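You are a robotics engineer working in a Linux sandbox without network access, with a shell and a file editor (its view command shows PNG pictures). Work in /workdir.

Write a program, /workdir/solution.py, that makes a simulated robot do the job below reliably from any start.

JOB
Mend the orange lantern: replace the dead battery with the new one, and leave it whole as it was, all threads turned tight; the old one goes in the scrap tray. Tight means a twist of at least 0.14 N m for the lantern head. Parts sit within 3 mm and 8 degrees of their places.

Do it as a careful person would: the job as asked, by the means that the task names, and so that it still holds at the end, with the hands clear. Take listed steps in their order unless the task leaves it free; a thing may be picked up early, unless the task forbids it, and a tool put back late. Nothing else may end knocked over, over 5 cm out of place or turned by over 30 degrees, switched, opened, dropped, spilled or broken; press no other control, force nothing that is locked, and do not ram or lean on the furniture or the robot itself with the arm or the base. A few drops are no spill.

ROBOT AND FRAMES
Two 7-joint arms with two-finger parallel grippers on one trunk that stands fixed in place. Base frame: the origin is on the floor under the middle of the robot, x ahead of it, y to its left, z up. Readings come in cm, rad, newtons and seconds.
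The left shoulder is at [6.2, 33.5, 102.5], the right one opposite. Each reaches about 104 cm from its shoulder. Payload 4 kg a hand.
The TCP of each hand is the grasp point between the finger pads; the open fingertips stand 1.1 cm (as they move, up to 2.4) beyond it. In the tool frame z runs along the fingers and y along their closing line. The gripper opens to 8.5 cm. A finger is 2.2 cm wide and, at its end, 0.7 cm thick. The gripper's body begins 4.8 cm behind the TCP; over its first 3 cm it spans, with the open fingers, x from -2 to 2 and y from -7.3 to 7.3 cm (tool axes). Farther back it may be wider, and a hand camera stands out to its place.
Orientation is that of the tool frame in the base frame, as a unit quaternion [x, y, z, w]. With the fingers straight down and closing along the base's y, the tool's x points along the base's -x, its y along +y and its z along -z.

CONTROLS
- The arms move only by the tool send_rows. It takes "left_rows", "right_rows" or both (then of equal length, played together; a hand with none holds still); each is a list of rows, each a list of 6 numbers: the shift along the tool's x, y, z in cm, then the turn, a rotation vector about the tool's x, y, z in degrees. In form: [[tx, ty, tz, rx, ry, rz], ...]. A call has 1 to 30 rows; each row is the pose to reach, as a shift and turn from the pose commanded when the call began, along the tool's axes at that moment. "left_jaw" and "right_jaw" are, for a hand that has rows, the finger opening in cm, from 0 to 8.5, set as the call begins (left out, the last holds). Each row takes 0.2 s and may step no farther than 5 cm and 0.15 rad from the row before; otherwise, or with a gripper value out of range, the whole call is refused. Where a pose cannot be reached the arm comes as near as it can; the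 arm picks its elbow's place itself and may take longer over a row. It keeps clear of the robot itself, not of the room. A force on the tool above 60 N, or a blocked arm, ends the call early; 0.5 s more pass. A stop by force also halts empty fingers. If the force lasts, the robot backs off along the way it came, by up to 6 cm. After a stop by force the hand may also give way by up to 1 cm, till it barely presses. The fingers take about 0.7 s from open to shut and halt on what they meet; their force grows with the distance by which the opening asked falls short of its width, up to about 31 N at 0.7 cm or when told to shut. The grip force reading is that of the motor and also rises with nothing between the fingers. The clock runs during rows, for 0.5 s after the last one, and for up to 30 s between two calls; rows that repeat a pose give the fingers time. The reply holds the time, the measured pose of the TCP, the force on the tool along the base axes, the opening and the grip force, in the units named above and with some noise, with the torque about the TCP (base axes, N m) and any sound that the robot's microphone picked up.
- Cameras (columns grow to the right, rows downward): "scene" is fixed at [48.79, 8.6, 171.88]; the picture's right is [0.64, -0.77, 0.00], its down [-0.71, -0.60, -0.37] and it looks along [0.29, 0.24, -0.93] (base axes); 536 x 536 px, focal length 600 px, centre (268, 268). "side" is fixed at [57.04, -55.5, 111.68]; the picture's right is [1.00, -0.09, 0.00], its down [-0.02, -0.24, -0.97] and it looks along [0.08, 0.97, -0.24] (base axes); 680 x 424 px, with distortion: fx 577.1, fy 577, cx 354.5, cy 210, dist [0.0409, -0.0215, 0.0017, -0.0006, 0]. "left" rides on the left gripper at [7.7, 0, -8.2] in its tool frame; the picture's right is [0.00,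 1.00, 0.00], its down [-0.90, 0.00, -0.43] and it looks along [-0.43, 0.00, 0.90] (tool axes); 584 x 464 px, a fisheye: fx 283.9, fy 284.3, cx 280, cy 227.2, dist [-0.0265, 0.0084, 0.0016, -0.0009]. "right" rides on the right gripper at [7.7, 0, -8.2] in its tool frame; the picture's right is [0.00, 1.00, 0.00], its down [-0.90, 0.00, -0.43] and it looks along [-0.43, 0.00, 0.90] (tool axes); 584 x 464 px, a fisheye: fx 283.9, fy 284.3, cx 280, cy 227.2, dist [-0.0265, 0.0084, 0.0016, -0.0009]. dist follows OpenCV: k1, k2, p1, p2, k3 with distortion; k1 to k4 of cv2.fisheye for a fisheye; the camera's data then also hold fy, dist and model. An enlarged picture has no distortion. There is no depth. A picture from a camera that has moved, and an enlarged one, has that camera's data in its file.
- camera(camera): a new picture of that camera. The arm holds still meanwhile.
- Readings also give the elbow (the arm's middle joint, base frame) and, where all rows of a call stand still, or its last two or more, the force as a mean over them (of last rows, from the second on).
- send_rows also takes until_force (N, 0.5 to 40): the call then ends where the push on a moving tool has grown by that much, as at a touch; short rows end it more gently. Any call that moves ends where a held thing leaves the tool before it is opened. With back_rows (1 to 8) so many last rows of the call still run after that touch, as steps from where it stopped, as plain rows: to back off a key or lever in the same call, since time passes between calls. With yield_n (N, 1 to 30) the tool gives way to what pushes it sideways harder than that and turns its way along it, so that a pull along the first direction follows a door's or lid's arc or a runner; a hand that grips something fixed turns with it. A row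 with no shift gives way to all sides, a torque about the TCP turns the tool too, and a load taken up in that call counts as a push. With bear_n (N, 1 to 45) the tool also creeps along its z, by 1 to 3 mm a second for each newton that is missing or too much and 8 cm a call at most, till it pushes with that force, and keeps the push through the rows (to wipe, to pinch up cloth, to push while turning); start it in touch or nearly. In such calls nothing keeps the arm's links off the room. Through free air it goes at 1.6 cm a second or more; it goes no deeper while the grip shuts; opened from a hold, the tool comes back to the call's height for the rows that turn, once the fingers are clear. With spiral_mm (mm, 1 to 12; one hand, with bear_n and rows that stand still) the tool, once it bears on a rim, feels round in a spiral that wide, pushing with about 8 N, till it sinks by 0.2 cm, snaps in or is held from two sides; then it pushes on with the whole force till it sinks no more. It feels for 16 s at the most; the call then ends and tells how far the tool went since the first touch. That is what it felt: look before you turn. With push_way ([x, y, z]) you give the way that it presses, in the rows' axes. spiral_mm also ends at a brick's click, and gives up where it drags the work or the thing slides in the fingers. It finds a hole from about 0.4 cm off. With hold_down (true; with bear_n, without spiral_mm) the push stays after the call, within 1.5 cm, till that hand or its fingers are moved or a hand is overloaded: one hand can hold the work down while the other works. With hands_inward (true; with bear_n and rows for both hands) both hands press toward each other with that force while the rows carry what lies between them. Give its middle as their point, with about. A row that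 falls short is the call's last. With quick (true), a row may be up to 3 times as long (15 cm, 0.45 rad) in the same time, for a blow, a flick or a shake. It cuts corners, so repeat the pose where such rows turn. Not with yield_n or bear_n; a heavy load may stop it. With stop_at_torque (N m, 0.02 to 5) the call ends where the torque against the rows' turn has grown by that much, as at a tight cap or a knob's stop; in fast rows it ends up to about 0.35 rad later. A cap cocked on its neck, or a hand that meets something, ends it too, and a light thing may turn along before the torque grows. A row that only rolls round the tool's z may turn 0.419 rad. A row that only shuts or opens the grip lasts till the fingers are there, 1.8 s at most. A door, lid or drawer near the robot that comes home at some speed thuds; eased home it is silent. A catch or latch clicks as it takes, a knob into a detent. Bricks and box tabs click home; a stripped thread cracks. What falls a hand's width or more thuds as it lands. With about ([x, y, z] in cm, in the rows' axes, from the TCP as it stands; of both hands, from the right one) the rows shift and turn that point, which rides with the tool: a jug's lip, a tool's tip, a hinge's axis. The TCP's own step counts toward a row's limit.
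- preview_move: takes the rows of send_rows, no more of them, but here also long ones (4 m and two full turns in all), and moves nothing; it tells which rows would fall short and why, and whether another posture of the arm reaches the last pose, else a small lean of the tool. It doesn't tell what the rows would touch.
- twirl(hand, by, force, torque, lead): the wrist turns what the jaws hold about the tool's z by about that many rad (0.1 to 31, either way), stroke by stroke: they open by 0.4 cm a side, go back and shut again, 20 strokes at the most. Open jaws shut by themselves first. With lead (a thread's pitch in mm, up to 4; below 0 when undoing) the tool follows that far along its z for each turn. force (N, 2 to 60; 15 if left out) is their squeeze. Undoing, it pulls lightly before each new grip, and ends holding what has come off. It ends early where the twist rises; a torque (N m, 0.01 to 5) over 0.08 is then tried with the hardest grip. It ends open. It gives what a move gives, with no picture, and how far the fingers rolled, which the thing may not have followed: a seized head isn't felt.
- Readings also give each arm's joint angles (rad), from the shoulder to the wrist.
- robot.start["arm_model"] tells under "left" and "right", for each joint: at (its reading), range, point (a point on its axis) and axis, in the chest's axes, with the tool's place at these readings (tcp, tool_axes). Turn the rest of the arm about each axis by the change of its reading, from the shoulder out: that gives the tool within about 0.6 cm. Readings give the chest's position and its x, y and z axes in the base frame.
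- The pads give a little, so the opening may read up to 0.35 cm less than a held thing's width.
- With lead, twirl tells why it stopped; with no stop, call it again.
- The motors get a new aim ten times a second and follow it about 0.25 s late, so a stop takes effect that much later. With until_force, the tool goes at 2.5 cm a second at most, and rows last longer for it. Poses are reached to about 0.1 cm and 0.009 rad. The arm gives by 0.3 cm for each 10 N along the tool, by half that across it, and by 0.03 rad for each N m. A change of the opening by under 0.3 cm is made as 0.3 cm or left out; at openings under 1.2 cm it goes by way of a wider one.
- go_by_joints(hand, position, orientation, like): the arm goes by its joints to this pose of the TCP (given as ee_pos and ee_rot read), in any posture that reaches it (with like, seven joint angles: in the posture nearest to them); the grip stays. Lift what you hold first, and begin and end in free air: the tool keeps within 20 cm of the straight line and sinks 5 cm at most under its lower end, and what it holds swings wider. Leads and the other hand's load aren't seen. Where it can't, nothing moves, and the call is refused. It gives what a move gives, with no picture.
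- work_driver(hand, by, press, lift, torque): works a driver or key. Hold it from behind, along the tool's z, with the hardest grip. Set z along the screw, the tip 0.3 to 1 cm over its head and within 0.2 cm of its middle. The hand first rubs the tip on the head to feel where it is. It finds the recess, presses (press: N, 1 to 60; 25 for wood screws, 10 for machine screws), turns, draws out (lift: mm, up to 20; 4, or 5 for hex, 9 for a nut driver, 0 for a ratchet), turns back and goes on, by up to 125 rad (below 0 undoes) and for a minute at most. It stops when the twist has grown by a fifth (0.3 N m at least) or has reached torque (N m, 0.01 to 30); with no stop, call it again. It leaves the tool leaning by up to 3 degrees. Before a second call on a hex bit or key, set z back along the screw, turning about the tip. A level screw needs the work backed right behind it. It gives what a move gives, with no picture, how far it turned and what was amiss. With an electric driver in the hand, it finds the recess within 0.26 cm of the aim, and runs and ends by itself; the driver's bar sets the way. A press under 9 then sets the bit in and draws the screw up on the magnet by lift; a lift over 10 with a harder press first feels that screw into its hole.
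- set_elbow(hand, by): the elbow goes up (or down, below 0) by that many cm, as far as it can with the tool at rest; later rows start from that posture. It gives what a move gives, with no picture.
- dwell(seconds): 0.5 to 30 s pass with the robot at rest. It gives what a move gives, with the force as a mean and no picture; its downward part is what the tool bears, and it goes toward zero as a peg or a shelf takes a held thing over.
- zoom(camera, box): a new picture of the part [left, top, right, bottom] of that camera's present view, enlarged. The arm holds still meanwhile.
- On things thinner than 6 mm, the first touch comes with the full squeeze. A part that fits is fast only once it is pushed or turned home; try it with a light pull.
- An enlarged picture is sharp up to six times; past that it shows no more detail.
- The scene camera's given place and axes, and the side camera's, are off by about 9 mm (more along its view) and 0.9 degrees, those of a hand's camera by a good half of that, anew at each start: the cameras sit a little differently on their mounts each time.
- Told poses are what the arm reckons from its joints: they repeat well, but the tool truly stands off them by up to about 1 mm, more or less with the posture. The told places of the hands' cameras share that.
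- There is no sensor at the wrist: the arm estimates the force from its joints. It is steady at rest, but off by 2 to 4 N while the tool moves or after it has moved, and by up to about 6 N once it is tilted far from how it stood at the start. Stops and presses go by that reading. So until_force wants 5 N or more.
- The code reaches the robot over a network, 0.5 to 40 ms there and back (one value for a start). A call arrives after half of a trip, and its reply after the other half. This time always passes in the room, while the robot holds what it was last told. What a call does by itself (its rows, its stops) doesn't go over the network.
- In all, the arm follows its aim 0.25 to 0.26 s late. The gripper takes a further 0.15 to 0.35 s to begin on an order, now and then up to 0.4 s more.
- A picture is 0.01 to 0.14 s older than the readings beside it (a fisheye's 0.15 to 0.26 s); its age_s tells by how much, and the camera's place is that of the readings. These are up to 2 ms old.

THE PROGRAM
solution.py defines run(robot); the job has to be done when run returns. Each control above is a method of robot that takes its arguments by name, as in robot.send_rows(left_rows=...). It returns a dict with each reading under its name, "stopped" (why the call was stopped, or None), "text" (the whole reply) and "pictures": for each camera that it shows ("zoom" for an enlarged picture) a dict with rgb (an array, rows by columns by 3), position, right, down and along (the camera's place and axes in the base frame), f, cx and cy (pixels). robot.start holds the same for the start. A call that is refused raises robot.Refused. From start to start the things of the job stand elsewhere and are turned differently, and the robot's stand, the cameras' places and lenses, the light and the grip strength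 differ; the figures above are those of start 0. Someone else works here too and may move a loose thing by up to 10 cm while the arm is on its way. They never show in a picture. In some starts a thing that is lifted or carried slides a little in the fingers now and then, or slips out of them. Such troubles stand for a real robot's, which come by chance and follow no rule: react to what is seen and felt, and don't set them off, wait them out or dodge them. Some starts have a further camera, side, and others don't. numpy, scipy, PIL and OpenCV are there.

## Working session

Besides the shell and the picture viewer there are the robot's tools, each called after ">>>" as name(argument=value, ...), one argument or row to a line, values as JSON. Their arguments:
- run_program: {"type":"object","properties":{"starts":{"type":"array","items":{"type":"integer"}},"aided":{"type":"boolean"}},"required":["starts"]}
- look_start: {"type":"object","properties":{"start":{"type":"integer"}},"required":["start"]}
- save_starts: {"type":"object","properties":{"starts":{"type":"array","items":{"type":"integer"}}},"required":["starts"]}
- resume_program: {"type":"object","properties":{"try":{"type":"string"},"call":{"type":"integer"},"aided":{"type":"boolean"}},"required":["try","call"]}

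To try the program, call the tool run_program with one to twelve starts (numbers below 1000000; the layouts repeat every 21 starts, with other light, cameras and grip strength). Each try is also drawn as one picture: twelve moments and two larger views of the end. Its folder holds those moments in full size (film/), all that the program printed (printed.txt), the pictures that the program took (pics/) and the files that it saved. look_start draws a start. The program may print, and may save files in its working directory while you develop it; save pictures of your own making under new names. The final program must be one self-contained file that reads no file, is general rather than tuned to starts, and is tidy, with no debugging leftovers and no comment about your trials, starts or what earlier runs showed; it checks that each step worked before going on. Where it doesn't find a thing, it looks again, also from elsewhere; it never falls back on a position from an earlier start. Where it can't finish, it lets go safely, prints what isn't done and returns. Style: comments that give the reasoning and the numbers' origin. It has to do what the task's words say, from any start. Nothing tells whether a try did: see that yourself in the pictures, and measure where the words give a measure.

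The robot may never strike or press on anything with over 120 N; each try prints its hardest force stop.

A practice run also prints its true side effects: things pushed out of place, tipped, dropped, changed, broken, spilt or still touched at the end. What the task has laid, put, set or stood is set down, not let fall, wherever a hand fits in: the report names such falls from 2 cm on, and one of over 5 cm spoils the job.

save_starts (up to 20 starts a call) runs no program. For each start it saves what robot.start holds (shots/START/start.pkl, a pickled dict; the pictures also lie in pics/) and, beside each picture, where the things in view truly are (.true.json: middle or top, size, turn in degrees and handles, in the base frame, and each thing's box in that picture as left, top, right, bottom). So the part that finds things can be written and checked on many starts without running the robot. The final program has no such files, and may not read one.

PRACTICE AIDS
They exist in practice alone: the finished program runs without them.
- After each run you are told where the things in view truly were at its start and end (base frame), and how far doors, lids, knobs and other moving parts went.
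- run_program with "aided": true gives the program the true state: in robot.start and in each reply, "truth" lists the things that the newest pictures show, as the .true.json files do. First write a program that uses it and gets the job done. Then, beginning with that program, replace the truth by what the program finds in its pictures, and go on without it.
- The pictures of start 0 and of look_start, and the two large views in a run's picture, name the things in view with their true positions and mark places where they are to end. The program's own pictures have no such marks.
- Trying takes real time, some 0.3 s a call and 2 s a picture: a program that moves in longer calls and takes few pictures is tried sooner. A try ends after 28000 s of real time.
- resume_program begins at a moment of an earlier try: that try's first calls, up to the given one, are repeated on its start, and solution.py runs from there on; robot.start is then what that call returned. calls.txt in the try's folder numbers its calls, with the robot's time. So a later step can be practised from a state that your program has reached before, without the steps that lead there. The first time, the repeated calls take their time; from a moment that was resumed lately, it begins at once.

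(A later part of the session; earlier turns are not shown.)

```bash
cd /workdir; cat src/30_arm.py src/40_things.py src/50_eyes.py
```

```text
# ---------------------------------------------------------------------------------------------
# The arm

WRIST = 31.0    # from the wrist's middle to the TCP (arm model)
REACH = 72.0    # from the shoulder to the wrist's middle; the straight arm has 73.4
ROLL = 150      # yaw used to either side of the last joint's middle; it has 175
TOUCH = 6       # N; the force reading is off by up to 4 N in motion


class Arm:
    """One arm, with the tool's orientation given as yaw and lean (see attitude).

    The yaw isn't wrapped, so that it tells how far the last joint is wound: that joint stands in
    the middle of its range at the yaw self.mid."""

    def __init__(self, robot, side):
        self.robot, self.side = robot, side
        model = robot.start['arm_model'][side]
        self.shoulder = np.array(robot.start['chest position']) + [*model['point'][0][:2], 0]
        self.roll_sense = -np.sign(np.dot(model['axis'][6], model['tool_axes'][2]))
        self.mid = 0.0
        self.note(robot.start)

    def note(self, reply):
        def read(name):
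            return np.array(reply[f'{self.side}_{name}'], float)

        self.pos, self.rot = read('ee_pos'), Rotation.from_quat(read('ee_rot'))
        self.gap, self.force, self.torque = float(read('finger_gap')), read('force'), read('torque')
        roll = self.roll_sense * math.degrees(read('joint angles')[6])
        self.yaw = nearest(bearing(self.rot.apply([0, 1, 0])) - 90, self.mid + roll)
        self.mid = self.yaw - roll
        along = attitude(self.yaw).inv().apply(self.rot.apply([0, 0, 1]))
        self.lean = math.degrees(math.atan2(along[0], along[2]))
        self.stopped = reply['stopped']

    def rows(self, rows, jaw=None, **options):
        options[f'{self.side}_rows'] = np.array(rows, float).tolist()
        if jaw is not None:
            options[f'{self.side}_jaw'] = float(jaw)
        self.note(self.robot.send_rows(**options))

    def jaw(self, opening):
        self.rows([STILL], opening)

    def go(self, position, yaw=None, lean=None, step=2.5, jaw=None, rest=0, **options):
        """Move in a straight line, step cm a row, then rest some rows. False if it was stopped."""
        start = np.r_[self.pos, self.yaw, self.lean]
        way = np.r_[position, self.yaw if yaw is None else yaw,
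                    self.lean if lean is None else lean] - start
        count = max(1, math.ceil(np.linalg.norm(way[:3]) / step),
                    math.ceil(np.abs(way[3:]).sum() / 7.5))     # a row may turn by 8.6 degrees
        poses = [start + way * min(1, k / count) for k in range(1, count + rest + 1)]
        for first in range(0, len(poses), 20):                  # 20 rows stay under half a turn
            back = self.rot.inv()
            self.rows([np.r_[back.apply(pose[:3] - self.pos),
                             (back * attitude(*pose[3:])).as_rotvec(degrees=True)]
                       for pose in poses[first:first + 20]], jaw, **options)
            if self.stopped:
                return False
        return True

    def settle(self, position):
        """Get to within 0.3 mm of a near position, as seen from above.

        The joints stick for about a millimetre of the tool's way, so each correction is made
        together with a small hop that sets them moving."""
        for _ in range(5):
            if apart(position, self.pos) < 0.03:
                return
            shift = np.r_[self.rot.inv().apply(0.6 * (position - self.pos)), 0, 0, 0]
            self.rows([shift + [0, 0, -0.6, 0, 0, 0], shift, shift])

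    def roll(self, yaw, step, **options):
        """Turn the upright tool on the spot to that yaw."""
        by = self.yaw - yaw
        count = min(30, max(1, math.ceil(abs(by) / step)))
        self.rows([[0, 0, 0, 0, 0, by * k / count] for k in range(1, count + 1)], **options)

    def outward(self, position):
        """The yaw at which the camera is on the far side of the position, so that a positive lean
        points the fingers away from the robot. The last joint is then near its middle."""
        return nearest(bearing(position - self.shoulder) + 180, self.mid)

    def stretch(self, position, yaw=0.0, lean=0.0):
        """How far from the shoulder the wrist is in that pose."""
        return np.linalg.norm(position - attitude(yaw, lean).apply([0, 0, WRIST]) - self.shoulder)

    def within_reach(self, position, yaw=0.0, lean=0.0):
        """The position, drawn in toward the shoulder if the arm is too short for it."""
        wrist = position - attitude(yaw, lean).apply([0, 0, WRIST]) - self.shoulder
        excess = 1 - math.sqrt(REACH ** 2 - wrist[2] ** 2) / math.hypot(*wrist[:2])
        return position - max(0, excess) * wrist * [1, 1, 0]


# ---------------------------------------------------------------------------------------------
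# The things and the bench

class Thing:
    """A thing of the job: its shape, how it is gripped and where it was last seen.

    width is what the fingers close on and tip how far over its underside the fingertips are then.
    seat is the height of its underside over the bench when it is in place on the lantern, and rim
    the height that its underside has to pass on the way there. period is the turn after which it
    looks the same; 0 for a round thing."""

    def __init__(self, name, parts, period=0, width=0.0, tip=0.0, seat=0.0, rim=0.0):
        self.name, self.parts, self.period = name, parts, period
        self.width, self.tip, self.seat, self.rim = width, tip, seat, rim
        self.load = []                  # the shape of what it carries
        self.shift = np.zeros(3)        # how far that sits from where it belongs
        self.at, self.yaw = None, 0.0

    def shape(self, at=None, yaw=None, shift=None):
        at, yaw = self.at if at is None else at, turn('z', self.yaw if yaw is None else yaw)
        shift = self.shift if shift is None else shift
        return posed(self.parts, at, yaw) + posed(self.load, at + shift, yaw)

    def corners(self):
        return np.vstack([points for points, _ in self.parts + self.load])

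    @property
    def radius(self):
        return np.hypot(*self.corners()[:, :2].T).max()

    @property
    def height(self):
        return self.corners()[:, 2].max()

    @property
    def carried(self):
        """Its underside over the bench while it is carried: 1.5 over the open lantern with its
        battery, which is taller than all else, or over the rim that it has to pass."""
        return max(7.5, self.rim) + 1.5


class Hold:
    """How a thing lies in the fingers.

    offset is its origin in the tool frame, lean the tool's lean at which it is upright, twist its
    yaw less the tool's, and gap the fingers' opening on it. slide is how it has moved since it
    was taken: a shift, and a tilt about the line between the pads."""

    PADS = np.array([0, 0, 1.5])

    def __init__(self, thing, at, arm, lean=0.0, twist=0.0):
        self.thing, self.twist, self.gap = thing, twist, arm.gap
        self.taken = arm.rot.inv().apply(at - arm.pos) * [1, 0, 1], lean    # the fingers centre it
        self.slide = np.zeros(4)
        self.misfit = np.zeros(4)   # the slide that the camera sees before there is any
        self.seen = None            # the view and the shape when it was last measured

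    def pose(self, slide):
        offset, lean = self.taken
        return self.PADS + turn('y', slide[3]).apply(offset - self.PADS) + slide[:3], lean - slide[3]

    @property
    def offset(self):
        return self.pose(self.slide)[0]

    @property
    def lean(self):
        return self.pose(self.slide)[1]

    def shape(self, arm, slide=None):
        offset, lean = self.pose(self.slide if slide is None else slide)
        upright = arm.rot * attitude(0, lean).inv() * turn('z', self.twist)
        return posed(self.thing.parts + self.thing.load, arm.pos + arm.rot.apply(offset), upright)

    def place(self, arm):
        return arm.pos + arm.rot.apply(self.offset)

    def tcp(self, at, yaw):
        """Where the TCP is when the thing stands upright at that place, the tool at that yaw."""
        return at - attitude(yaw, self.lean).apply(self.offset)


class Bench:
    """The bench top: its height, and a map of where it has been seen bare."""

    CELL = 0.5

    def __init__(self):
        self.height = 74.0      # a usual bench; measured together with the camera's mount
        self.x, self.y = np.meshgrid(np.arange(35, 105, self.CELL), np.arange(-80, 80, self.CELL),
                                     indexing='ij')
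        self.bare = np.zeros(self.x.shape, bool)

    def points(self):
        return np.dstack([self.x, self.y, np.full(self.x.shape, self.height)])

    def places(self, near=None, within=0.0):
        """Places a centimetre apart, everywhere or near a given one."""
        places = self.points()[::2, ::2].reshape(-1, 3)
        return places if near is None else places[np.hypot(*(places - near)[:, :2].T) < within]

    def update(self, view, known=None):
        """Enter what the view shows. Only where the known shapes are given does a patch that looks
        taken count as taken, for it may just lie behind one of them."""
        bare = view.sample(view.mask('bench') & (view.hidden == 0), self.points())
        if known is not None:
            covered = cv2.dilate(view.paint(known), np.ones((15, 15), np.uint8))
            near = np.linalg.norm(self.points() - view.eye, axis=2) < 40    # short of the lens's rim
            self.bare &= ~(near & view.sample((covered == 0) & (view.rgb.max(2) > 45), self.points()))
        self.bare |= bare

    def room(self, things, ignoring=()):
        """For each cell the distance to the nearest thing, unknown patch or edge of the bench."""
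        bare = self.bare.copy()
        for thing in ignoring:
            bare |= np.hypot(self.x - thing.at[0], self.y - thing.at[1]) < thing.radius + 2
        bare = ndimage.binary_closing(bare)     # specks and scratches are no obstacles
        for thing in things:
            if not thing.period:
                bare &= np.hypot(self.x - thing.at[0], self.y - thing.at[1]) > thing.radius
            else:
                local = turn('z', -thing.yaw).apply((self.points() - thing.at).reshape(-1, 3))
                outside = np.abs(local[:, :2]) > np.abs(thing.corners()[:, :2]).max(0)
                bare &= outside.any(1).reshape(bare.shape)
        return ndimage.distance_transform_edt(bare) * self.CELL

    def lookup(self, grid, points):
        index = (np.asarray(points)[..., :2] - [self.x[0, 0], self.y[0, 0]]) / self.CELL
        index = np.clip(index.round().astype(int), 0, np.array(grid.shape) - 1)
        return grid[index[..., 0], index[..., 1]]


# ---------------------------------------------------------------------------------------------
# Finding and measuring

HOVER = 16.5    # TCP over the bench between things: the fingertips clear the lantern by 2
SURVEY = 24.0   # TCP over the bench for a look round
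FINE = (20, 10, 5, 3)   # the reaches of a fit in a close-up, where a millimetre is some 6 px


class Watcher:
    """Keeps track of the things with the cameras."""

    def __init__(self, robot):
        self.robot, self.bench = robot, Bench()
        self.arm = self.hold = None
        self.mount, self.gain = np.zeros(6), np.ones(3)
        # A battery stands 1.5 proud of the neck, so the fingertips can go 0.3 over the neck.
        # The stack is taken by its lowest part, the cap. The head is taken so high that the
        # gripper's body stays 2 over it.
        self.dead = Thing('dead battery', battery('dark', 0.43), 180, 2.2, 4.9, 1.2, NECK)
        self.new = Thing('new battery', battery('teal', 0.29), 180, 2.2, 4.9, 1.2, NECK)
        self.stack = Thing('cap with light, reflector and lens', STACK, 0, 4.8, 0.5, NECK, 7.5)
        self.head = Thing('head', HEAD, 0, 5.7, 2.8, 4.85, 11.7)
        self.tray = Thing('scrap tray', TRAY, 180)
        self.lantern = Thing('lantern', BODY, 0, 5.7, 7.65)
        self.inside = [self.dead, self.stack, self.head]    # what is on the lantern, bottom first
        self.dress()

    def dress(self, rise=0.0):
        """Give the lantern the shape of what is uppermost on it, that much over its seat."""
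        lantern, top = self.lantern, self.inside[-1] if self.inside else None
        lantern.shift = rise * UP
        lantern.period = 0 if top in (self.stack, self.head) else 180
        if top is None:
            lantern.parts, lantern.load = BODY + POCKET, []
        elif top.period:
            (case, surface), *terminals = top.parts
            proud = [(np.maximum(case, [-9, -9, NECK - top.seat - rise]), surface)] + terminals
            lantern.parts, lantern.load = BODY + POCKET[:1], posed(proud, top.seat * UP)
        else:
            lantern.parts, lantern.load = BODY, posed(top.parts, top.seat * UP)

    def standing(self, *but):
        """The things whose place on the bench is known."""
        held = self.hold.thing if self.hold else None
        return [thing for thing in (self.lantern, self.tray, self.new, self.dead, self.stack, self.head)
                if thing.at is not None and thing not in (*self.inside, held, *but)]

    def view(self, picture, with_load=True):
        front = posed(gripper(self.arm.gap), self.arm.pos, self.arm.rot)
        if self.hold and with_load:
            front += self.hold.shape(self.arm)
        return View(picture, self.gain, self.mount, front)

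    def wide(self):
        """A whole picture from the hand camera, which also brings the bench's map up to date."""
        picture = self.robot.camera(camera=self.arm.side)['pictures'][self.arm.side]
        if not self.mount.any():
            self.gain = white_balance(picture)
        view = self.view(picture)
        self.bench.update(view, [part for thing in self.standing() for part in thing.shape()])
        return view

    def overview(self, picture=None):
        """The scene camera's picture."""
        picture = picture or self.robot.camera(camera='scene')['pictures']['scene']
        view = View(picture, white_balance(picture))
        self.bench.update(view)
        return view

    def close_up(self, parts, margin=1.3, with_load=True):
        """An enlarged picture from the hand camera around the shape."""
        start, side = self.robot.start, self.arm.side
        lens = View(start['pictures'][side], 1, self.mount)
        # The camera rides on the hand, so carry the shape along to where the hand was at the start.
        back = Rotation.from_quat(start[f'{side}_ee_rot']) * self.arm.rot.inv()
        pixels = lens.project(back.apply(np.vstack([points for points, _ in parts]) - self.arm.pos)
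                              + start[f'{side}_ee_pos'])
        half = np.clip(np.ptp(pixels, axis=0).max() / 2 * margin + 10, 55, 170)
        middle = np.clip((pixels.min(0) + pixels.max(0)) / 2, half, lens.size - half)
        box = np.r_[middle - half, middle + half].astype(int).tolist()
        return self.view(self.robot.zoom(camera=side, box=box)['pictures']['zoom'], with_load)

    def match(self, view, thing, guesses, reaches):
        """Fit the thing from each guessed (place, yaw) and keep the best fit if it is a real one.

        The share of the outline with edges times the share of suiting colour is over 0.5 for the
        thing itself, unless it is small in the picture, and under 0.3 for anything else."""
        def model(values, _):
            return thing.shape(np.r_[values[:2], level], values[2], values[3:])

        best = (0.35, None, None)
        for at, yaw in guesses:
            level = at[2]
            play = 0.03 if thing.shift[2] < 1 else 0.4      # a load that is only perched may be off
            spread = [1, 1, 10 if thing.period else 1e-3, play, play, 0.2]
            values, support = fit([view], model, np.r_[at[:2], yaw, thing.shift], spread, reaches)
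            quality = support * view.likeness(model(values, view))[0]
            if quality > best[0]:
                best = (quality, values, level)
        quality, values, level = best
        if values is None:
            return 0.0
        thing.at, thing.shift = np.r_[values[:2], level], values[3:]
        if thing.period:
            thing.yaw = nearest(values[2], thing.yaw, thing.period)
        return quality

    def spot(self, view, thing, within=None):
        """Search a whole picture for the thing, everywhere or near where it was."""
        places = self.bench.places(None if within is None else thing.at, within)
        yaws = range(0, 180, 30) if thing.period else [thing.yaw]
        found = scan(view, thing.parts + thing.load, places, yaws)
        guesses = [(at, yaw + more) for at, yaw in found for more in ((0, 60, 120) if thing.period else (0,))]
        return self.match(view, thing, guesses, (10, 6, 3, 2)) > 0

    def measure(self, thing):
        """Measure the thing in a close-up; False if it isn't about where it was thought to be."""
        view = self.close_up(thing.shape())
        at, yaw, shift = thing.at, thing.yaw, thing.shift
        guesses = [(at, yaw + more) for more in range(0, thing.period or 1, 20)]
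        if self.match(view, thing, guesses, FINE) > 0.6:
            return True
        # Not a clean fit: try starting points 0.8 away as well.
        if self.match(view, thing, guesses + [(at + step, yaw) for step in drum((0.8, 0))[::10]], FINE) > 0.4:
            return True
        thing.at, thing.yaw, thing.shift = at, yaw, shift
        return False

    def switch_bearing(self):
        """The bearing of the body's orange switch from its axis; None unless it is wholly in view.

        The switch is 1.3 wide, which is 25 degrees, and stands 0.2 out of the wall, 3 up."""
        at = self.lantern.at
        view = self.close_up(posed(BODY, at))
        angles = bearing(view.eye - at) + np.arange(-75, 75.1, 0.5)
        points = at + np.c_[3 * np.cos(np.radians(angles)), 3 * np.sin(np.radians(angles)),
                            np.full(len(angles), 2.9)]
        clear = view.sample(cv2.dilate(view.hidden, np.ones((7, 7), np.uint8)) == 0, points)
        run = np.flatnonzero(view.sample(view.mask('orange') | view.mask('red'), points) & clear)
        clear[[0, -1]] = False
        if len(run) > 20 and np.ptp(run) < 75 and clear[max(0, run[0] - 1):run[-1] + 2].all():
            return angles[run].mean()
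        return None

    def travel(self, position, yaw, lean=0.0, jaw=None):
        """Go to a position over the things, rising first if the hand is lower than that."""
        arm = self.arm
        position = arm.within_reach(position, yaw, lean)
        if arm.pos[2] < position[2] - 1 and apart(arm.pos, position) > 3:
            arm.go(arm.within_reach(np.r_[arm.pos[:2], position[2]], arm.yaw, arm.lean))
        arm.go(position, yaw, lean, 2 if self.hold else 3, jaw, rest=2)
        self.still_holding()

    def still_holding(self):
        """If the cap slips out, the fingers close on the reflector, which is 0.1 narrower."""
        hold = self.hold
        if hold and self.arm.gap < hold.gap - (0.08 if hold.thing is self.stack else 0.5):
            raise Lost(f'the {hold.thing.name} has slipped from the fingers')

    def hover(self, thing, yaw, lean=0.0, jaw=None):
        """Bring the camera over the thing; a load in the hand is kept 6 beside the line of sight."""
        position = np.r_[thing.at[:2], self.bench.height + HOVER]
        if self.hold:
            lean = self.hold.lean
            under = np.r_[thing.at[:2], self.bench.height + self.hold.thing.carried]
            position = self.hold.tcp(under, yaw) - attitude(yaw).apply([6, 0, 0])
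        self.travel(position, yaw, lean, jaw)

    def search(self, thing):
        """Find a thing whose place isn't known: from here, then from three sides higher up, and
        with the scene camera. The place found may be 3 off."""
        arm = self.arm
        last = thing.at if thing.at is not None else self.lantern.at
        for swing in (None, 0, 120, -120):
            if swing is not None:
                self.travel(np.r_[last[:2], self.bench.height + SURVEY], arm.outward(last) + swing,
                            self.hold.lean if self.hold else 0)
            view = self.wide()
            if thing.at is not None and self.spot(view, thing, 14) or self.spot(view, thing):
                return True
        self.travel(arm.shoulder + [36, 0, 0], arm.mid, self.hold.lean if self.hold else 0)
        if self.spot(self.overview(), thing):
            self.hover(thing, arm.outward(thing.at))
            return self.spot(self.wide(), thing, 6)
        return False

    def find(self, thing, choose_yaw, jaw=None):
        """Hover over the thing at the yaw that choose_yaw gives, and measure it."""
        for attempt in range(4):
            if (thing.at is None or attempt) and not self.search(thing):
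                break
            self.hover(thing, choose_yaw(), jaw=jaw)
            if self.measure(thing):
                return
        raise GiveUp(f"the {thing.name} isn't to be seen standing on the bench")

    def begin(self):
        """Find the lantern, take the arm that is nearer to it and look round from over it."""
        arms = [Arm(self.robot, side) for side in ('left', 'right')]
        view = self.overview(self.robot.start['pictures']['scene'])
        for thing in (self.lantern, self.tray, self.new):
            self.spot(view, thing)
        for self.arm in arms:
            # Should the scene camera not show it, each hand looks over the bench before it.
            for ahead in (45, 60):
                if self.lantern.at is None:
                    self.travel(self.arm.shoulder + [ahead, 0, 0], self.arm.mid)
                    self.spot(self.wide(), self.lantern)
            if self.lantern.at is None:
                self.travel(self.arm.shoulder + [34, 0, 0], self.arm.mid)
        if self.lantern.at is None:
            raise GiveUp("the lantern isn't to be seen")
        self.arm = min(arms, key=lambda arm: apart(arm.shoulder, self.lantern.at))
        self.travel(np.r_[self.lantern.at[:2], self.bench.height + SURVEY],
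                    self.arm.outward(self.lantern.at))
        for _ in range(3):
            if not self.search(self.lantern):
                break
            if self.calibrate():
                view = self.wide()
                for thing in (self.tray, self.new):
                    self.spot(view, thing, None if thing.at is None else 14)
                return
        raise GiveUp("the lantern couldn't be measured")

    def calibrate(self):
        """Measure how the hand camera truly sits, which is some 5 mm and half a degree off.

        The lantern is seen from four sides and has to be at one place in all of them. Its known
        size gives the camera's distance; one leaning view tells that from the bench's height."""
        arm, lantern, views = self.arm, self.lantern, []
        middle = arm.outward(lantern.at)
        for swing, lean, height in ((0, 0, SURVEY), (120, 0, 18), (0, 25, 18), (-120, 0, 18)):
            aim = lantern.at + 8 * UP
            self.travel(aim - attitude(middle + swing, lean).apply([0, 0, height - 8]),
                        middle + swing, lean)
            views.append(self.close_up(lantern.shape(), 1.5))
            if swing:
                self.wide()

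        def model(values, view):
            view.remount(values[3:9])
            astray = values[9:].reshape(-1, 3)[views.index(view)]   # the arm's own error in that pose
            return lantern.shape(values[:3] + astray, shift=np.zeros(3))

        spread = [1, 1, 0.1, 0.3, 0.3, 0.7, 0.007, 0.007, 0.007] + [0.02] * 12
        values, support = fit(views, model, np.r_[lantern.at, np.zeros(18)], spread, (60, 40, 20, 10, 5, 3))
        if support < 0.8:       # 0.98 is usual; less means that the lantern was moved meanwhile
            return False
        lantern.at, lantern.shift, self.mount = values[:3], np.zeros(3), values[3:9]
        self.bench.height = values[2]
        return True

    def check_hold(self, fresh=False):
        """See whether the thing has slid in the fingers, and if so how far.

        The look at a fresh grip tells the fit's own error, some millimetres along the view."""
        self.still_holding()
        hold, arm = self.hold, self.arm
        view = self.close_up(hold.shape(arm, np.zeros(4)), 1.35, with_load=False)
        # Two thirds of the edges and more stay put unless it slides, and under a third if it does.
        if hold.seen and hold.seen[0].same_edges(hold.seen[1], view) > 0.5:
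            return

        def fitted(x=0.0, z=0.0, tilt=0.0):
            """A slide is mostly downward, so the further a guess is from that the less it counts."""
            slide, support = fit([view], lambda slide, _: hold.shape(arm, slide),
                                 hold.slide + hold.misfit + [x, 0, z, tilt], [0.2, 0.05, 0.4, 2], FINE)
            doubt = 0.1 * abs(x) + 0.04 * abs(z) + 0.008 * abs(tilt)
            return support * view.likeness(hold.shape(arm, slide))[0] - doubt, slide

        quality, slide = fitted()
        if fresh:
            hold.misfit = slide if quality > 0.45 else hold.misfit
        else:
            if quality < 0.7:
                quality, slide = max((fitted(x, z, tilt) for x in (-0.6, 0, 0.6) for tilt in (-12, 0, 12)
                                      for z in (-0.5, 0, 0.5, 1)), key=lambda result: result[0])
            if quality < 0.3:
                raise Lost(f"the {hold.thing.name} isn't to be seen in the fingers")
            hold.slide = slide - hold.misfit
        hold.seen = view, hold.shape(arm, hold.slide + hold.misfit)

    def body_offset(self, rises=(0,)):
        """How far the body is from where it was measured, going by what the load leaves visible
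        of it; None if it isn't about there."""
        at = self.lantern.at
        view = self.close_up(posed(BODY, at))
        offset, support = max((fit([view], lambda offset, _: posed(BODY, at + offset), rise * UP,
                                   [0.2, 0.2, 0.3], (12, 6, 3)) for rise in rises),
                              key=lambda result: result[1])
        return offset if support > 0.5 else None

    def in_tray(self):
        """Whether the dead battery is in the tray, lying or standing: a dark patch within the red."""
        self.find(self.tray, lambda: self.arm.outward(self.tray.at))
        view = self.close_up(self.tray.shape())
        floor = view.paint(posed([(rounded(5.2, 4.2, 0.4), None)], self.tray.at,
                                 turn('z', self.tray.yaw))) == 1
        # The battery's smallest face covers 9 % of the floor.
        return (view.mask('dark') & ~view.mask('red'))[floor].mean() > 0.04

    def locate(self, thing):
        """See where a thing is that has been let go or has dropped: in its place on the lantern,
        perched on the rim over that, or else on the bench."""
        lantern = self.lantern
        below = [other for other in self.inside if other is not thing]
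        cases = [(below + [thing], TRAVEL if thing is self.head else 0), (below, 0),
                 (below + [thing], thing.rim - thing.seat)]

        def assume(case):
            self.inside, lantern.at, lantern.yaw = case[0], at, yaw
            self.dress(case[1])

        def quality(case):
            assume(case)
            return self.match(view, lantern, [(at, yaw)], FINE)

        for case in cases:
            at, yaw = lantern.at, lantern.yaw
            self.hover(lantern, self.arm.outward(at))
            view = self.close_up(posed(BODY, at) + thing.shape(at + thing.rim * UP))
            if quality(max(cases, key=quality)) > 0.4:
                break
            assume(case)
            self.search(lantern)
        else:
            raise GiveUp("the lantern can't be made out")
        if thing not in self.inside and not self.search(thing):
            raise GiveUp(f"the {thing.name} has dropped and isn't to be seen standing on the bench")
```

```bash
cd /workdir; cat src/60_hands.py
```

```text
# ---------------------------------------------------------------------------------------------
# Handling

SPARE = 1.8     # by how much the fingers open wider than a thing
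CAMERA = block((5.5, 7.7, 10), (-2.2, 0, 2.2), (-6,))      # the hand camera's underside, tool frame


class Handler(Watcher):
    """Picks things up and puts them down."""

    def grip_point(self, thing, at, yaw, lean=0.0):
        """The TCP for gripping the thing there: the pads' lowest corner is at its tip height, and
        their last centimetre on its axis."""
        length, tilt = finger_length(thing.width), math.radians(lean)
        height = thing.tip + length * math.cos(tilt) + 1.1 * abs(math.sin(tilt))
        return at + height * UP - attitude(yaw, lean).apply([0, 0, length - 0.6]) * [1, 1, 0]

    def clearance(self, thing, tcp, yaw, lean, room):
        """The least distance of the opened gripper from its neighbours in that pose."""
        points = [CAMERA]
        for corners, _ in gripper(thing.width + SPARE):
            points += [corners, (corners + corners[::-1][np.arange(8) ^ 5]) / 2]
        points = tcp + attitude(yaw, lean).apply(np.vstack(points))
        over = points[:, 2] - self.bench.height
        # Nothing unknown on the bench near the job is higher than the duster's 5 cm.
        least = np.maximum(self.bench.lookup(room, points), over - 5).min()
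        for other in self.standing(thing, self.lantern if thing in self.inside else None):
            beside = np.hypot(*(points - other.at)[:, :2].T) - other.radius
            least = min(least, np.maximum(beside, over - other.height).min())
        return least

    def free_yaw(self, thing, at, wish, lean=0.0):
        """The tool's yaw nearest to the wish at which the gripper has room to work there."""
        middle = self.arm.outward(at)
        yaws = [yaw for yaw in wish + np.arange(-360, 361, thing.period or 10) if abs(yaw - middle) < ROLL - 10]
        own = [thing if thing not in self.inside else self.lantern]
        room = self.bench.room(self.standing(*own), own)
        return max(yaws, key=lambda yaw: min(1.5, self.clearance(
            thing, self.grip_point(thing, at, yaw, lean), yaw, lean, room)) - abs(yaw - wish) / 300)

    def free_spot(self, thing, near):
        """A bare place for the thing, well in reach and with room for the gripper."""
        bench = self.bench
        self.wide()
        self.overview()
        score = np.minimum(bench.room(self.standing(thing), [thing] if thing in self.standing() else []), 6.5)
        for other in self.standing(thing, self.tray):
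            score = np.minimum(score, np.hypot(bench.x - other.at[0], bench.y - other.at[1]) - 5)
        away = np.hypot(bench.x - self.arm.shoulder[0], bench.y - self.arm.shoulder[1])
        score[(away < 42) | (away > 67.5)] = 0     # where the upright hand works at all heights
        best = np.unravel_index(np.argmax(score - 0.03 * np.hypot(bench.x - near[0], bench.y - near[1])),
                                score.shape)
        if score[best] < thing.radius + 0.7:
            raise GiveUp(f'there is no room on the bench for the {thing.name}')
        return bench.points()[best]

    def place_of(self, thing):
        if thing in self.inside:
            return self.lantern.at + self.lantern.shift + thing.seat * UP, self.lantern.yaw
        return thing.at, thing.yaw

    def take(self, thing, yaw, lean):
        """Go down round the thing and shut the fingers on it. False if it isn't felt there."""
        arm = self.arm
        at, thing_yaw = self.place_of(thing)
        tcp = self.grip_point(thing, at, yaw, lean)
        if apart(tcp, arm.pos) > 0.2:
            arm.go(np.r_[tcp[:2], arm.pos[2]], yaw, lean)
        if arm.go(tcp, yaw, lean, step=0.5, rest=1, until_force=TOUCH + 3):
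            arm.settle(tcp)
            arm.jaw(0)
            if abs(arm.gap - thing.width) < 0.4:
                # The fingers square a battery, and leave a round thing turned as it is.
                twist = nearest(0, thing_yaw - yaw, thing.period) if thing.period else thing_yaw - yaw
                self.hold = Hold(thing, at, arm, lean, twist)
                self.check_hold(fresh=True)
                return True
        self.let_go(thing)
        return False

    def grip(self, thing, choose_yaw, lean=0.0):
        """Find the thing, on the lantern or on the bench, and grip it. It is measured once more
        from just over it, as it may have been moved while the hand was on its way."""
        arm, opening = self.arm, thing.width + SPARE
        for _ in range(5):
            base = self.lantern if thing in self.inside else thing
            self.find(base, choose_yaw, opening)
            yaw = choose_yaw()
            tcp = self.grip_point(thing, self.place_of(thing)[0], yaw, lean)
            if base is thing and not lean and arm.stretch(tcp + 2 * UP) > REACH + 0.3:
                self.bring_near(thing)
                continue
            arm.go(arm.within_reach(np.r_[tcp[:2], arm.pos[2]], yaw, lean), yaw, lean, jaw=opening)
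            arm.go(tcp + (thing.height - thing.tip + 1) * UP, yaw, lean, rest=2)
            if self.measure(base) and self.take(thing, yaw, lean):
                return
        raise GiveUp(f"the {thing.name} couldn't be gripped")

    def pick(self, thing, wish=None, lean=0.0):
        """Grip the thing with the tool's yaw as near to the wish as there is room, and lift it."""
        def choose_yaw():
            at, yaw = self.place_of(thing)
            aim = self.arm.outward(at) if wish is None else wish
            return self.free_yaw(thing, at, nearest(yaw, aim, thing.period) if thing.period else aim, lean)

        self.grip(thing, choose_yaw, lean)
        self.lift()

    def bring_near(self, thing):
        """Move a thing that the upright hand can't reach to a nearer place, with the hand leaning."""
        arm = self.arm
        yaw = arm.outward(thing.at)
        if thing.period:
            yaw = nearest(thing.yaw, yaw, thing.period)
        lean = min(range(10, 46), key=lambda lean: max(REACH - 1, arm.stretch(
            self.grip_point(thing, thing.at, yaw, lean) + 3 * UP, yaw, lean)))
        self.pick(thing, yaw, lean)
        self.park()

    def lift(self):
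        """Raise the load clear of the lantern and of the other things, and see that it came along."""
        arm, thing = self.arm, self.hold.thing
        top = arm.pos + (self.bench.height + thing.carried - self.hold.place(arm)[2]) * UP
        if thing in self.inside:
            self.inside.remove(thing)
            thing.at = self.lantern.at
            self.dress()
            arm.go(top - 0.9 * UP, step=0.5)
        else:
            arm.go(arm.pos + UP, step=0.5)
        self.still_holding()
        arm.go(arm.within_reach(top, arm.yaw, arm.lean), step=1.5, rest=2)
        self.check_hold()

    def carry(self, at, yaw):
        """Bring the load, upright and at its height, over that place."""
        arm = self.arm
        tcp = self.hold.tcp(np.r_[at[:2], self.bench.height + self.hold.thing.carried], yaw)
        arm.go(arm.within_reach(tcp, yaw, self.hold.lean), yaw, self.hold.lean, 1.5, rest=2)
        self.check_hold()

    def descend(self, at, yaw):
        """Bring the load down to that place in the air. False if it touches something first."""
        free = self.arm.go(self.hold.tcp(at, yaw), yaw, self.hold.lean, 0.5, rest=1, until_force=TOUCH + 3)
        self.check_hold()
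        return free

    def lower(self, at, yaw):
        """Lower the load till it bears, at most 1.5 under that place; returns its height over it."""
        self.arm.go(self.hold.tcp(at - 1.5 * UP, yaw), yaw, self.hold.lean, 0.25, until_force=TOUCH)
        self.still_holding()
        return self.hold.place(self.arm)[2] - at[2]

    def let_go(self, thing):
        """Open the fingers and draw them up off the thing."""
        arm, self.hold = self.arm, None
        arm.jaw(thing.width + SPARE)
        arm.go(arm.pos + (thing.height - thing.tip + 1.2) * UP, step=1.5)

    def set_down(self, at, yaw):
        """Stand the load at that place. False, and still holding it, if something is in the way."""
        thing = self.hold.thing
        self.carry(at, yaw)
        # A touch is tried twice, for once may be the reading's noise.
        if (not self.descend(at + 1.2 * UP, yaw) and not self.descend(at + 1.2 * UP, yaw)
                or self.lower(at, yaw) > 0.5 and self.lower(at, yaw) > 0.5):
            self.lift()
            return False
        thing.at = np.r_[self.hold.place(self.arm)[:2], at[2]]
        thing.yaw = self.arm.yaw + self.hold.twist
        self.let_go(thing)
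        return True

    def park(self):
        """Stand the load on a bare part of the bench."""
        thing = self.hold.thing
        for _ in range(3):
            at = self.free_spot(thing, self.arm.pos)
            if self.set_down(at, self.free_yaw(thing, at, self.arm.yaw, self.hold.lean)):
                return
            self.bench.bare &= np.hypot(self.bench.x - at[0], self.bench.y - at[1]) > thing.radius
        raise GiveUp(f"the {thing.name} couldn't be set down")

    def fit_in(self, choose_yaw, rise=0.0, slack=0.7):
        """Put the load on the lantern, where it comes to rest rise over its seat, and keep hold.

        There is only half a millimetre of play and no chamfer, so where the load stays more than
        slack too high it has caught on a rim, and is felt in with a small spiral."""
        arm, lantern, thing = self.arm, self.lantern, self.hold.thing
        for _ in range(4):
            self.find(lantern, choose_yaw)
            yaw, seat = choose_yaw(), lantern.at + (thing.seat + rise) * UP
            over = lantern.at + (thing.rim + 0.6) * UP
            self.carry(over, yaw)
            self.descend(over, yaw)
            offset = self.body_offset()
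            if offset is not None and np.linalg.norm(offset) < 0.5:
                arm.go(self.hold.tcp(over, yaw), yaw, self.hold.lean)
                arm.settle(self.hold.tcp(over, yaw))
                short = self.lower(seat, yaw)
                for _ in range(2):      # the head may catch on the stack first and then on the neck
                    if short > slack:
                        arm.rows([STILL] * 3, bear_n=9, spiral_mm=3,
                                 push_way=arm.rot.inv().apply(-UP).tolist())
                        self.still_holding()
                        short = self.hold.place(arm)[2] - seat[2]
                    if short > slack:
                        short = self.lower(np.r_[self.hold.place(arm)[:2], seat[2]], yaw)
                if -1.3 < short <= slack:
                    self.inside.append(thing)
                    self.dress(rise)
                    return
            arm.go(self.hold.tcp(np.r_[self.hold.place(arm)[:2], over[2]], arm.yaw), step=0.5)
        raise GiveUp(f"the {thing.name} won't go into its place")

    def put_down_here(self):
        """Lower whatever is between the fingers straight down till it bears, and let go."""
        arm, thing = self.arm, self.hold.thing
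        if arm.gap > 1.5 and thing not in self.inside:
            lowest = self.grip_point(thing, self.bench.height * UP, arm.yaw, arm.lean)[2] - 0.3
            arm.go(np.r_[arm.pos[:2], lowest], step=0.4, until_force=TOUCH)
        thing.at = np.r_[arm.pos[:2], self.bench.height]
        self.let_go(thing)
```

```bash
cd /workdir; cat src/70_job.py; cat dev/debug.py; cat dev/mk.sh dev/sum.sh dev/ed.py dev/pp.py
```

```text
# ---------------------------------------------------------------------------------------------
# The job

THREAD = 1080   # the head's turn from where it rests on the thread to its stop
# The foot slips on the bench at 0.018 N m for each newton that presses it down. So 20 N hold the
# body against more than twice the 0.14 N m asked, and 10 N against the running thread.
FIRM, LIGHT = 20, 10


class Job(Handler):
    """The steps of the repair. Each can be begun again after its thing has slipped."""

    def __init__(self, robot):
        super().__init__(robot)
        self.undone = 0.0       # how far the head has been turned back from its stop
        self.to_do = [('taking the head off', self.head, self.take_head_off),
                      ('taking the stack off', self.stack, self.take_stack_off),
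                      ('putting the dead battery in the scrap tray', self.dead, self.scrap),
                      ('putting the new battery in', self.new, self.put_battery_in),
                      ('putting the stack back', self.stack, self.put_stack_on),
                      ('screwing the head on tight', self.head, self.screw_head_on)]

    def stroke(self, by, press):
        """Turn the gripped head by that yaw, pressing the foot on the bench meanwhile."""
        arm = self.arm
        arm.rows([STILL] * 5, bear_n=press)
        yaw = arm.yaw
        arm.roll(yaw + by, 9.5, bear_n=press)
        self.undone += arm.yaw - yaw
        self.lantern.shift[2] = TRAVEL * np.clip(self.undone / THREAD, 0, 1)
        self.unload(press)

    def unload(self, press):
        """The arm gives 0.03 cm a newton and would spring down when the fingers open."""
        self.arm.rows([[0, 0, -0.1 - 0.025 * press, 0, 0, 0]])

    def regrip(self, yaw):
        """Open round the head, roll to that yaw, measure the lantern and grip the head again."""
        arm, head = self.arm, self.head
        self.hold = None
        arm.jaw(head.width + SPARE)
        arm.roll(yaw, 19)
        if self.measure(self.lantern):
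            at = self.place_of(head)[0]
            arm.go(self.grip_point(head, at, yaw), yaw, 0, 0.5)
            arm.jaw(0)
            if abs(arm.gap - head.width) < 0.4:
                self.hold = Hold(head, at, arm)
                return
        self.let_go(head)
        self.grip(head, lambda: yaw)

    def comes_off(self):
        """Lift the head by 2 cm and see whether the body stays down; if not, set it down again."""
        arm = self.arm
        level = arm.pos
        arm.go(level + 2 * UP, step=0.4, rest=3)
        self.still_holding()
        offset = self.body_offset((0, 0.8, 1.6, 2))
        if offset is not None and offset[2] < 0.5:
            return True
        arm.go(level, step=0.3, until_force=TOUCH + 3)
        return False

    def take_head_off(self):
        """Turn the head off its thread in strokes as long as the wrist allows, and park it.

        A stroke more than the thread's length makes up for fingers that slip on the tight head."""
        arm, head, lantern = self.arm, self.head, self.lantern
        if head not in self.inside:
            self.pick(head)
            return self.park()
        start, sweep = arm.outward(lantern.at) - ROLL, 285
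        self.grip(head, lambda: start)
        for _ in range(10):
            self.stroke(sweep, FIRM if self.undone < sweep / 2 else LIGHT)
            if self.undone > THREAD + sweep and self.comes_off():
                self.lift()
                return self.park()
            self.regrip(start)
        raise GiveUp("the head doesn't come off its thread")

    def take_stack_off(self):
        """Park the stack. It is round outside, so the yaw of the pocket under it is noted from the
        battery that it uncovers."""
        arm, mounted = self.arm, self.stack in self.inside
        self.pick(self.stack)
        if mounted:
            yaw = arm.yaw
            self.find(self.lantern, lambda: yaw)
            self.hold.twist = self.lantern.yaw - yaw
        self.park()

    def scrap(self):
        """Stand the dead battery in the tray. The hand leans outward, which brings the tray into
        reach and keeps the camera away from what stands behind it."""
        arm, tray, dead = self.arm, self.tray, self.dead

        def outward():
            return arm.outward(tray.at)

        for _ in range(4):
            if self.in_tray():
                return
            top = tray.at + (dead.carried + 7) * UP
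            lean = min(range(15, 46), key=lambda lean: max(REACH - 1, arm.stretch(top, outward(), lean)))
            self.pick(dead, lean=lean)
            self.find(tray, outward)
            inward = (arm.shoulder - tray.at) * [1, 1, 0] / apart(arm.shoulder, tray.at)
            place = tray.at + inward + 0.4 * UP     # on its floor
            far = arm.stretch(self.hold.tcp(place + 5 * UP, outward()), outward(), self.hold.lean) > REACH
            if far or not self.set_down(place, outward()):
                self.park()
        raise GiveUp("the dead battery couldn't be stood in the tray")

    def seated(self, thing):
        return thing in self.inside and self.lantern.shift[2] < 1

    def put_on(self, thing, wish, choose_yaw):
        """Put the thing in its place on the lantern, and see that it sits right down."""
        for _ in range(3):
            if self.seated(thing):
                return
            self.pick(thing, wish)
            self.fit_in(choose_yaw)
            self.let_go(thing)
            self.locate(thing)
        if not self.seated(thing):
            raise GiveUp(f"the {thing.name} doesn't stay in its place")

    def put_battery_in(self):
        arm, lantern = self.arm, self.lantern
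        self.put_on(self.new, None,
                    lambda: nearest(lantern.yaw - self.hold.twist, arm.outward(lantern.at), 180))

    def put_stack_on(self):
        """The stack is gripped so that it fits with the wrist near the middle of its range."""
        arm, lantern, stack = self.arm, self.lantern, self.stack
        wish = nearest(stack.yaw - lantern.yaw + arm.outward(lantern.at), arm.outward(stack.at))
        self.put_on(stack, wish,
                    lambda: nearest(lantern.yaw - self.hold.twist, arm.outward(lantern.at), 180))

    def screw_head_on(self):
        """Run the head down to 40 degrees short of its stop, tighten it and see that it is down."""
        arm, head, lantern = self.arm, self.head, self.lantern

        def start():
            return arm.outward(lantern.at) + ROLL - 10

        if self.seated(head):
            self.grip(head, start)
        else:
            self.pick(head)
            self.fit_in(start, TRAVEL, 0.2)     # caught on the neck's rim it is only 0.35 too high
        self.undone = THREAD
        for count in range(4):
            if count:
                self.regrip(start())
            self.stroke(-(THREAD - 40) / 4, LIGHT)
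        self.tighten()
        self.let_go(head)
        self.find(lantern, lambda: arm.yaw)
        if lantern.shift[2] > TRAVEL / 2:
            raise GiveUp('the head is tight but not right down')

    def tighten(self):
        """Turn on in small steps under the firm press until the body is seen to turn along.

        The switch shows that. It is on one of the battery's wide sides."""
        arm, lantern = self.arm, self.lantern
        switch = lantern.yaw - 90
        middle, misses = arm.outward(lantern.at), 0

        def room(yaw):
            """How far the hand can turn from that yaw with the switch within 45 degrees of the
            camera's bearing, which is the yaw + 180."""
            before = nearest(yaw + 180 - switch, 0)
            return min(before + 45, yaw - middle + 165) if before <= 40 else -before

        for _ in range(12):
            self.regrip(max(middle + np.arange(-160, 166, 2), key=room))
            arm.rows([STILL] * 6, bear_n=FIRM)
            seen = self.switch_bearing()
            if seen is None:
                switch, misses = switch + (90 if misses % 2 else 180), misses + 1
            while seen is not None and room(arm.yaw - 2) > 0:
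                switch, yaw = seen, arm.yaw
                arm.rows([STILL] * 2 + [[0, 0, 0, 0, 0, by] for by in (2, 4, 6, 8, 8, 8)], bear_n=FIRM)
                seen = self.switch_bearing()
                if seen is not None and nearest(switch - seen, 0) > 4.5:    # it reads to 1.5 degrees
                    return self.unload(FIRM)
                if arm.yaw > yaw - 4:
                    break
            self.unload(FIRM)
        raise GiveUp("the head doesn't come tight")

    def work(self):
        self.begin()
        slips = 0
        while self.to_do:
            _, thing, step = self.to_do[0]
            try:
                step()
                self.to_do.pop(0)
            except Lost as loss:
                print(f'Looking again: {loss}.')
                slips += 1
                if slips > 8:
                    raise GiveUp('things keep slipping') from loss
                self.put_down_here()
                if thing is not self.dead or not self.in_tray():
                    self.locate(thing)

    def withdraw(self):
        """Set down what is still held and raise the hand clear."""
        if self.hold and self.hold.thing not in self.inside:
            with contextlib.suppress(GiveUp, Lost):
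                self.park()
        if self.hold:
            self.put_down_here()
        if self.arm:
            self.travel(np.r_[self.arm.pos[:2], self.bench.height + SURVEY], self.arm.yaw)


def run(robot):
    job = Job(robot)
    try:
        job.work()
    except (GiveUp, robot.Refused) as trouble:
        print(f'Stopped: {trouble}. Not done: {", ".join(name for name, _, _ in job.to_do)}.')
    job.withdraw()


# ---- dev logging (not part of the final program)
import builtins, pickle, traceback
np.set_printoptions(precision=2, suppress=True, linewidth=200)
_L = dict(depth=0, n=0, truth={}, t=0.0, data=[], calls=0)
def log(*a): builtins.print(f"{_L['t']:6.1f} c{_L['calls']:<3d}" + ' ' * _L['depth'], *a, file=open('log.txt', 'a'))
def _fmt(v):
    if isinstance(v, Thing): return v.name[:8]
    if isinstance(v, (float, np.floating)): return f'{v:.2f}'
    if isinstance(v, np.ndarray): return str(v)
    if isinstance(v, (View, list)) or callable(v): return '.'
    return str(v)
_NAMES = {'lantern': 'lantern body', 'head': 'lantern head', 'new battery': 'new battery', 'dead battery': 'dead battery', 'scrap tray': 'scrap tray inside'}
def _true(th):
    t = _L['truth'].get(_NAMES.get(th.name, 'contact cap'))
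    return '' if not t or th.at is None else f" err{np.array(t.get('centre', t.get('top')))[:2] - th.at[:2]} tyaw {t['yaw']}"
def _held(j):
    t = _L['truth'].get(_NAMES.get(j.hold.thing.name, 'contact cap'))
    h = {'head': 3.62, 'new battery': 3.1, 'dead battery': 3.1}.get(j.hold.thing.name, 1.1)
    return '' if not t else f"T{np.array(t['centre']) - h * UP - j.hold.place(j.arm)}"
def _wrap(cls, name):
    f = getattr(cls, name)
    def g(self, *a, **k):
        quiet = name in ('match', 'switch_bearing', 'lower', 'free_yaw', 'free_spot', 'comes_off', 'check_hold', 'unload', 'body_offset', 'descend', 'in_tray')
        if not quiet: log(name, *[_fmt(v) for v in a])
        _L['depth'] += 1
        try: r = f(self, *a, **k)
        except Exception as e:
            log('!!', name, type(e).__name__, *[_fmt(v) for v in e.args]); raise
        finally: _L['depth'] -= 1
        if name == 'match': th = a[1]; log('match', _fmt(th), len(a[2]), f'q={r:.2f}', th.at, f'yaw {th.yaw:.1f}', th.shift if th.load else '', _true(th), 'pic', _L['n'] - 1)
        elif name == 'switch_bearing': log('switch', _fmt(r), 'yaw', _fmt(self.arm.yaw), _true(self.lantern), 'pic', _L['n'] - 1)
        elif name == 'calibrate': log('mount', r, self.mount[:3], np.degrees(self.mount[3:]), 'bench', _fmt(self.bench.height), _true(self.lantern))
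        elif name == 'check_hold':
            h = self.hold; new = _L.pop('fit', None)
            log('hold', 'ref' if k.get('fresh') else 'SLID' if new else 'same', *([h.misfit if k.get('fresh') else h.slide, _fmt(new[1])] if new else []), 'gap', self.arm.gap, _held(self), 'pic', _L['n'] - 1)
        elif name == 'unload': log('unload', _L['last'])
        elif name in ('lower', 'free_spot', 'comes_off', 'take', 'body_offset', 'in_tray') or name == 'descend' and not r: log(name, '->', _fmt(r), *(['gap', self.arm.gap, self.hold.offset] if name == 'take' and r else []))
        return r
    setattr(cls, name, g)
for _c in (Watcher, Handler, Job):
    for _n, _f in list(vars(_c).items()):
        if callable(_f) and _n not in ('__init__', 'dress', 'standing', 'view', 'wide', 'overview', 'close_up', 'spot', 'travel', 'still_holding', 'hover', 'grip_point', 'clearance', 'place_of', 'measure', 'seated', 'work'): _wrap(_c, _n)
_fit = fit
def fit(views, model, guess, spread, reaches):
    r = _fit(views, model, guess, spread, reaches)
    if len(guess) in (3, 21): log('  fit', r[0][:4], f'{r[1]:.2f}')
    if len(guess) == 4 and np.allclose(guess, _L['job'].hold.slide + _L['job'].hold.misfit): _L['fit'] = r
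    return r
class _Robot:
    def __init__(s, r): s.r, s.start, s.Refused = r, r.start, r.Refused; s.see(r.start)
    def see(s, r):
        for t in r.get('truth') or []: _L['truth'][t['name']] = t
    def __getattr__(s, n):
        def g(**k):
            r = getattr(s.r, n)(**k); s.see(r); _L['calls'] += 1; j = _L['job']
            if 'time' in r:
                _L['t'] = r['time']; side = j.arm.side
                if 'bear_n' in k: _L['last'] = f"F{r[side + '_force']} T{r[side + '_torque']} z{r[side + '_ee_pos'][2]}"
                if 'bear_n' in k and k['bear_n'] == FIRM: log('  bear', _L['last'])
                if r['stopped'] and 'as much as was asked' not in r['stopped']: log('  STOP', r['stopped'][:160])
                ex = [l[:150] for l in r['text'].split('\n') if l and not l.startswith(('time', 'left_', 'right_', 'chest', 'left joints', 'right joints', 'stopped'))]
                ex = [l for l in ex if not l.startswith('stops so far')]
                if ex: log('  EXTRA', ex)
            else:
                for p in r['pictures'].values():
                    a = j.arm; p = dict(p); p['rgb'] = cv2.imencode('.jpg', p['rgb'], [1, 95])[1]
                    pickle.dump((p, a and (a.pos, a.rot, a.gap), j.mount, j.gain, dict(_L['truth'])), open('pics.pkl', 'ab')); _L['n'] += 1
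            return r
        return g
_init = Job.__init__
def _i(self, robot): _L['job'] = self; _init(self, robot)
Job.__init__ = _i
_run = run
def run(robot):
    try: _run(_Robot(robot))
    except Exception:
        log(traceback.format_exc()); raise
    log('END', len(_L['job'].to_do))
#!/bin/bash
# builds solution.py; "dev" appends the logging
cd /workdir; cat src/*.py > solution.py; [ "$1" = dev ] && cat dev/debug.py >> solution.py; python -c "import solution" && wc -l solution.py
#!/bin/bash
# one-line digest of the unusual events of a batch
for d in /workdir/runs/$1_*; do echo -n "${d##*start}: "; grep -E "SLID|search|!!|STOP|heard|lower -> (0\.[2-9]|[1-9]|-0\.[3-9])|take -> False|comes_off -> False|descend|bring_near|body_offset -> None|Trace|END" $d/log.txt | sed 1d | sed -E 's/ gap \S+//; s/hold SLID/SL/; s/STOP stopped in row . \(\w+ hand\): (.{45}).*/STOP \1/' | awk '{$1=int($1);$2=""};1' | tr -s ' ' | tr '\n' '|' | cut -c1-${2:-700}; echo; done
def sub(f,a,b):
    f='/workdir/'+f; s=open(f).read(); assert s.count(a)==1,(f,a,s.count(a)); open(f,'w').write(s.replace(a,b))
def between(f,a,b,new):
    f='/workdir/'+f; s=open(f).read(); i=s.index(a); j=s.index(b,i) if b else len(s); open(f,'w').write(s[:i]+new+s[j:])
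import sys,pickle,cv2,numpy as np; sys.path.insert(0,'/workdir/dev')
from montage import montage
def pics(d):
    out=[]
    with open(f'/workdir/runs/{d}/pics.pkl','rb') as f:
        while True:
            try: r=pickle.load(f)
            except EOFError: break
            r[0]['rgb']=cv2.imdecode(r[0]['rgb'],1); out.append(r)
    return out
if __name__=='__main__':
    d,cols,size=sys.argv[1],int(sys.argv[2]),int(sys.argv[3]); ims=[];labs=[];cache={}
    for n in sys.argv[4:]:
        dd=d
        if ':' in n: dd,n=n.split(':'); d=dd
        if dd not in cache: cache[dd]=pics(dd)
        im=cache[dd][int(n)][0]['rgb'][:,:,::-1]; s=size/max(im.shape[:2])
        ims.append(cv2.resize(im,None,fx=s,fy=s,interpolation=cv2.INTER_AREA)); labs.append(f'{dd[-4:]}:{n}')
    montage(ims,'/workdir/dev/m1.png',cols,1.0,labs)
```

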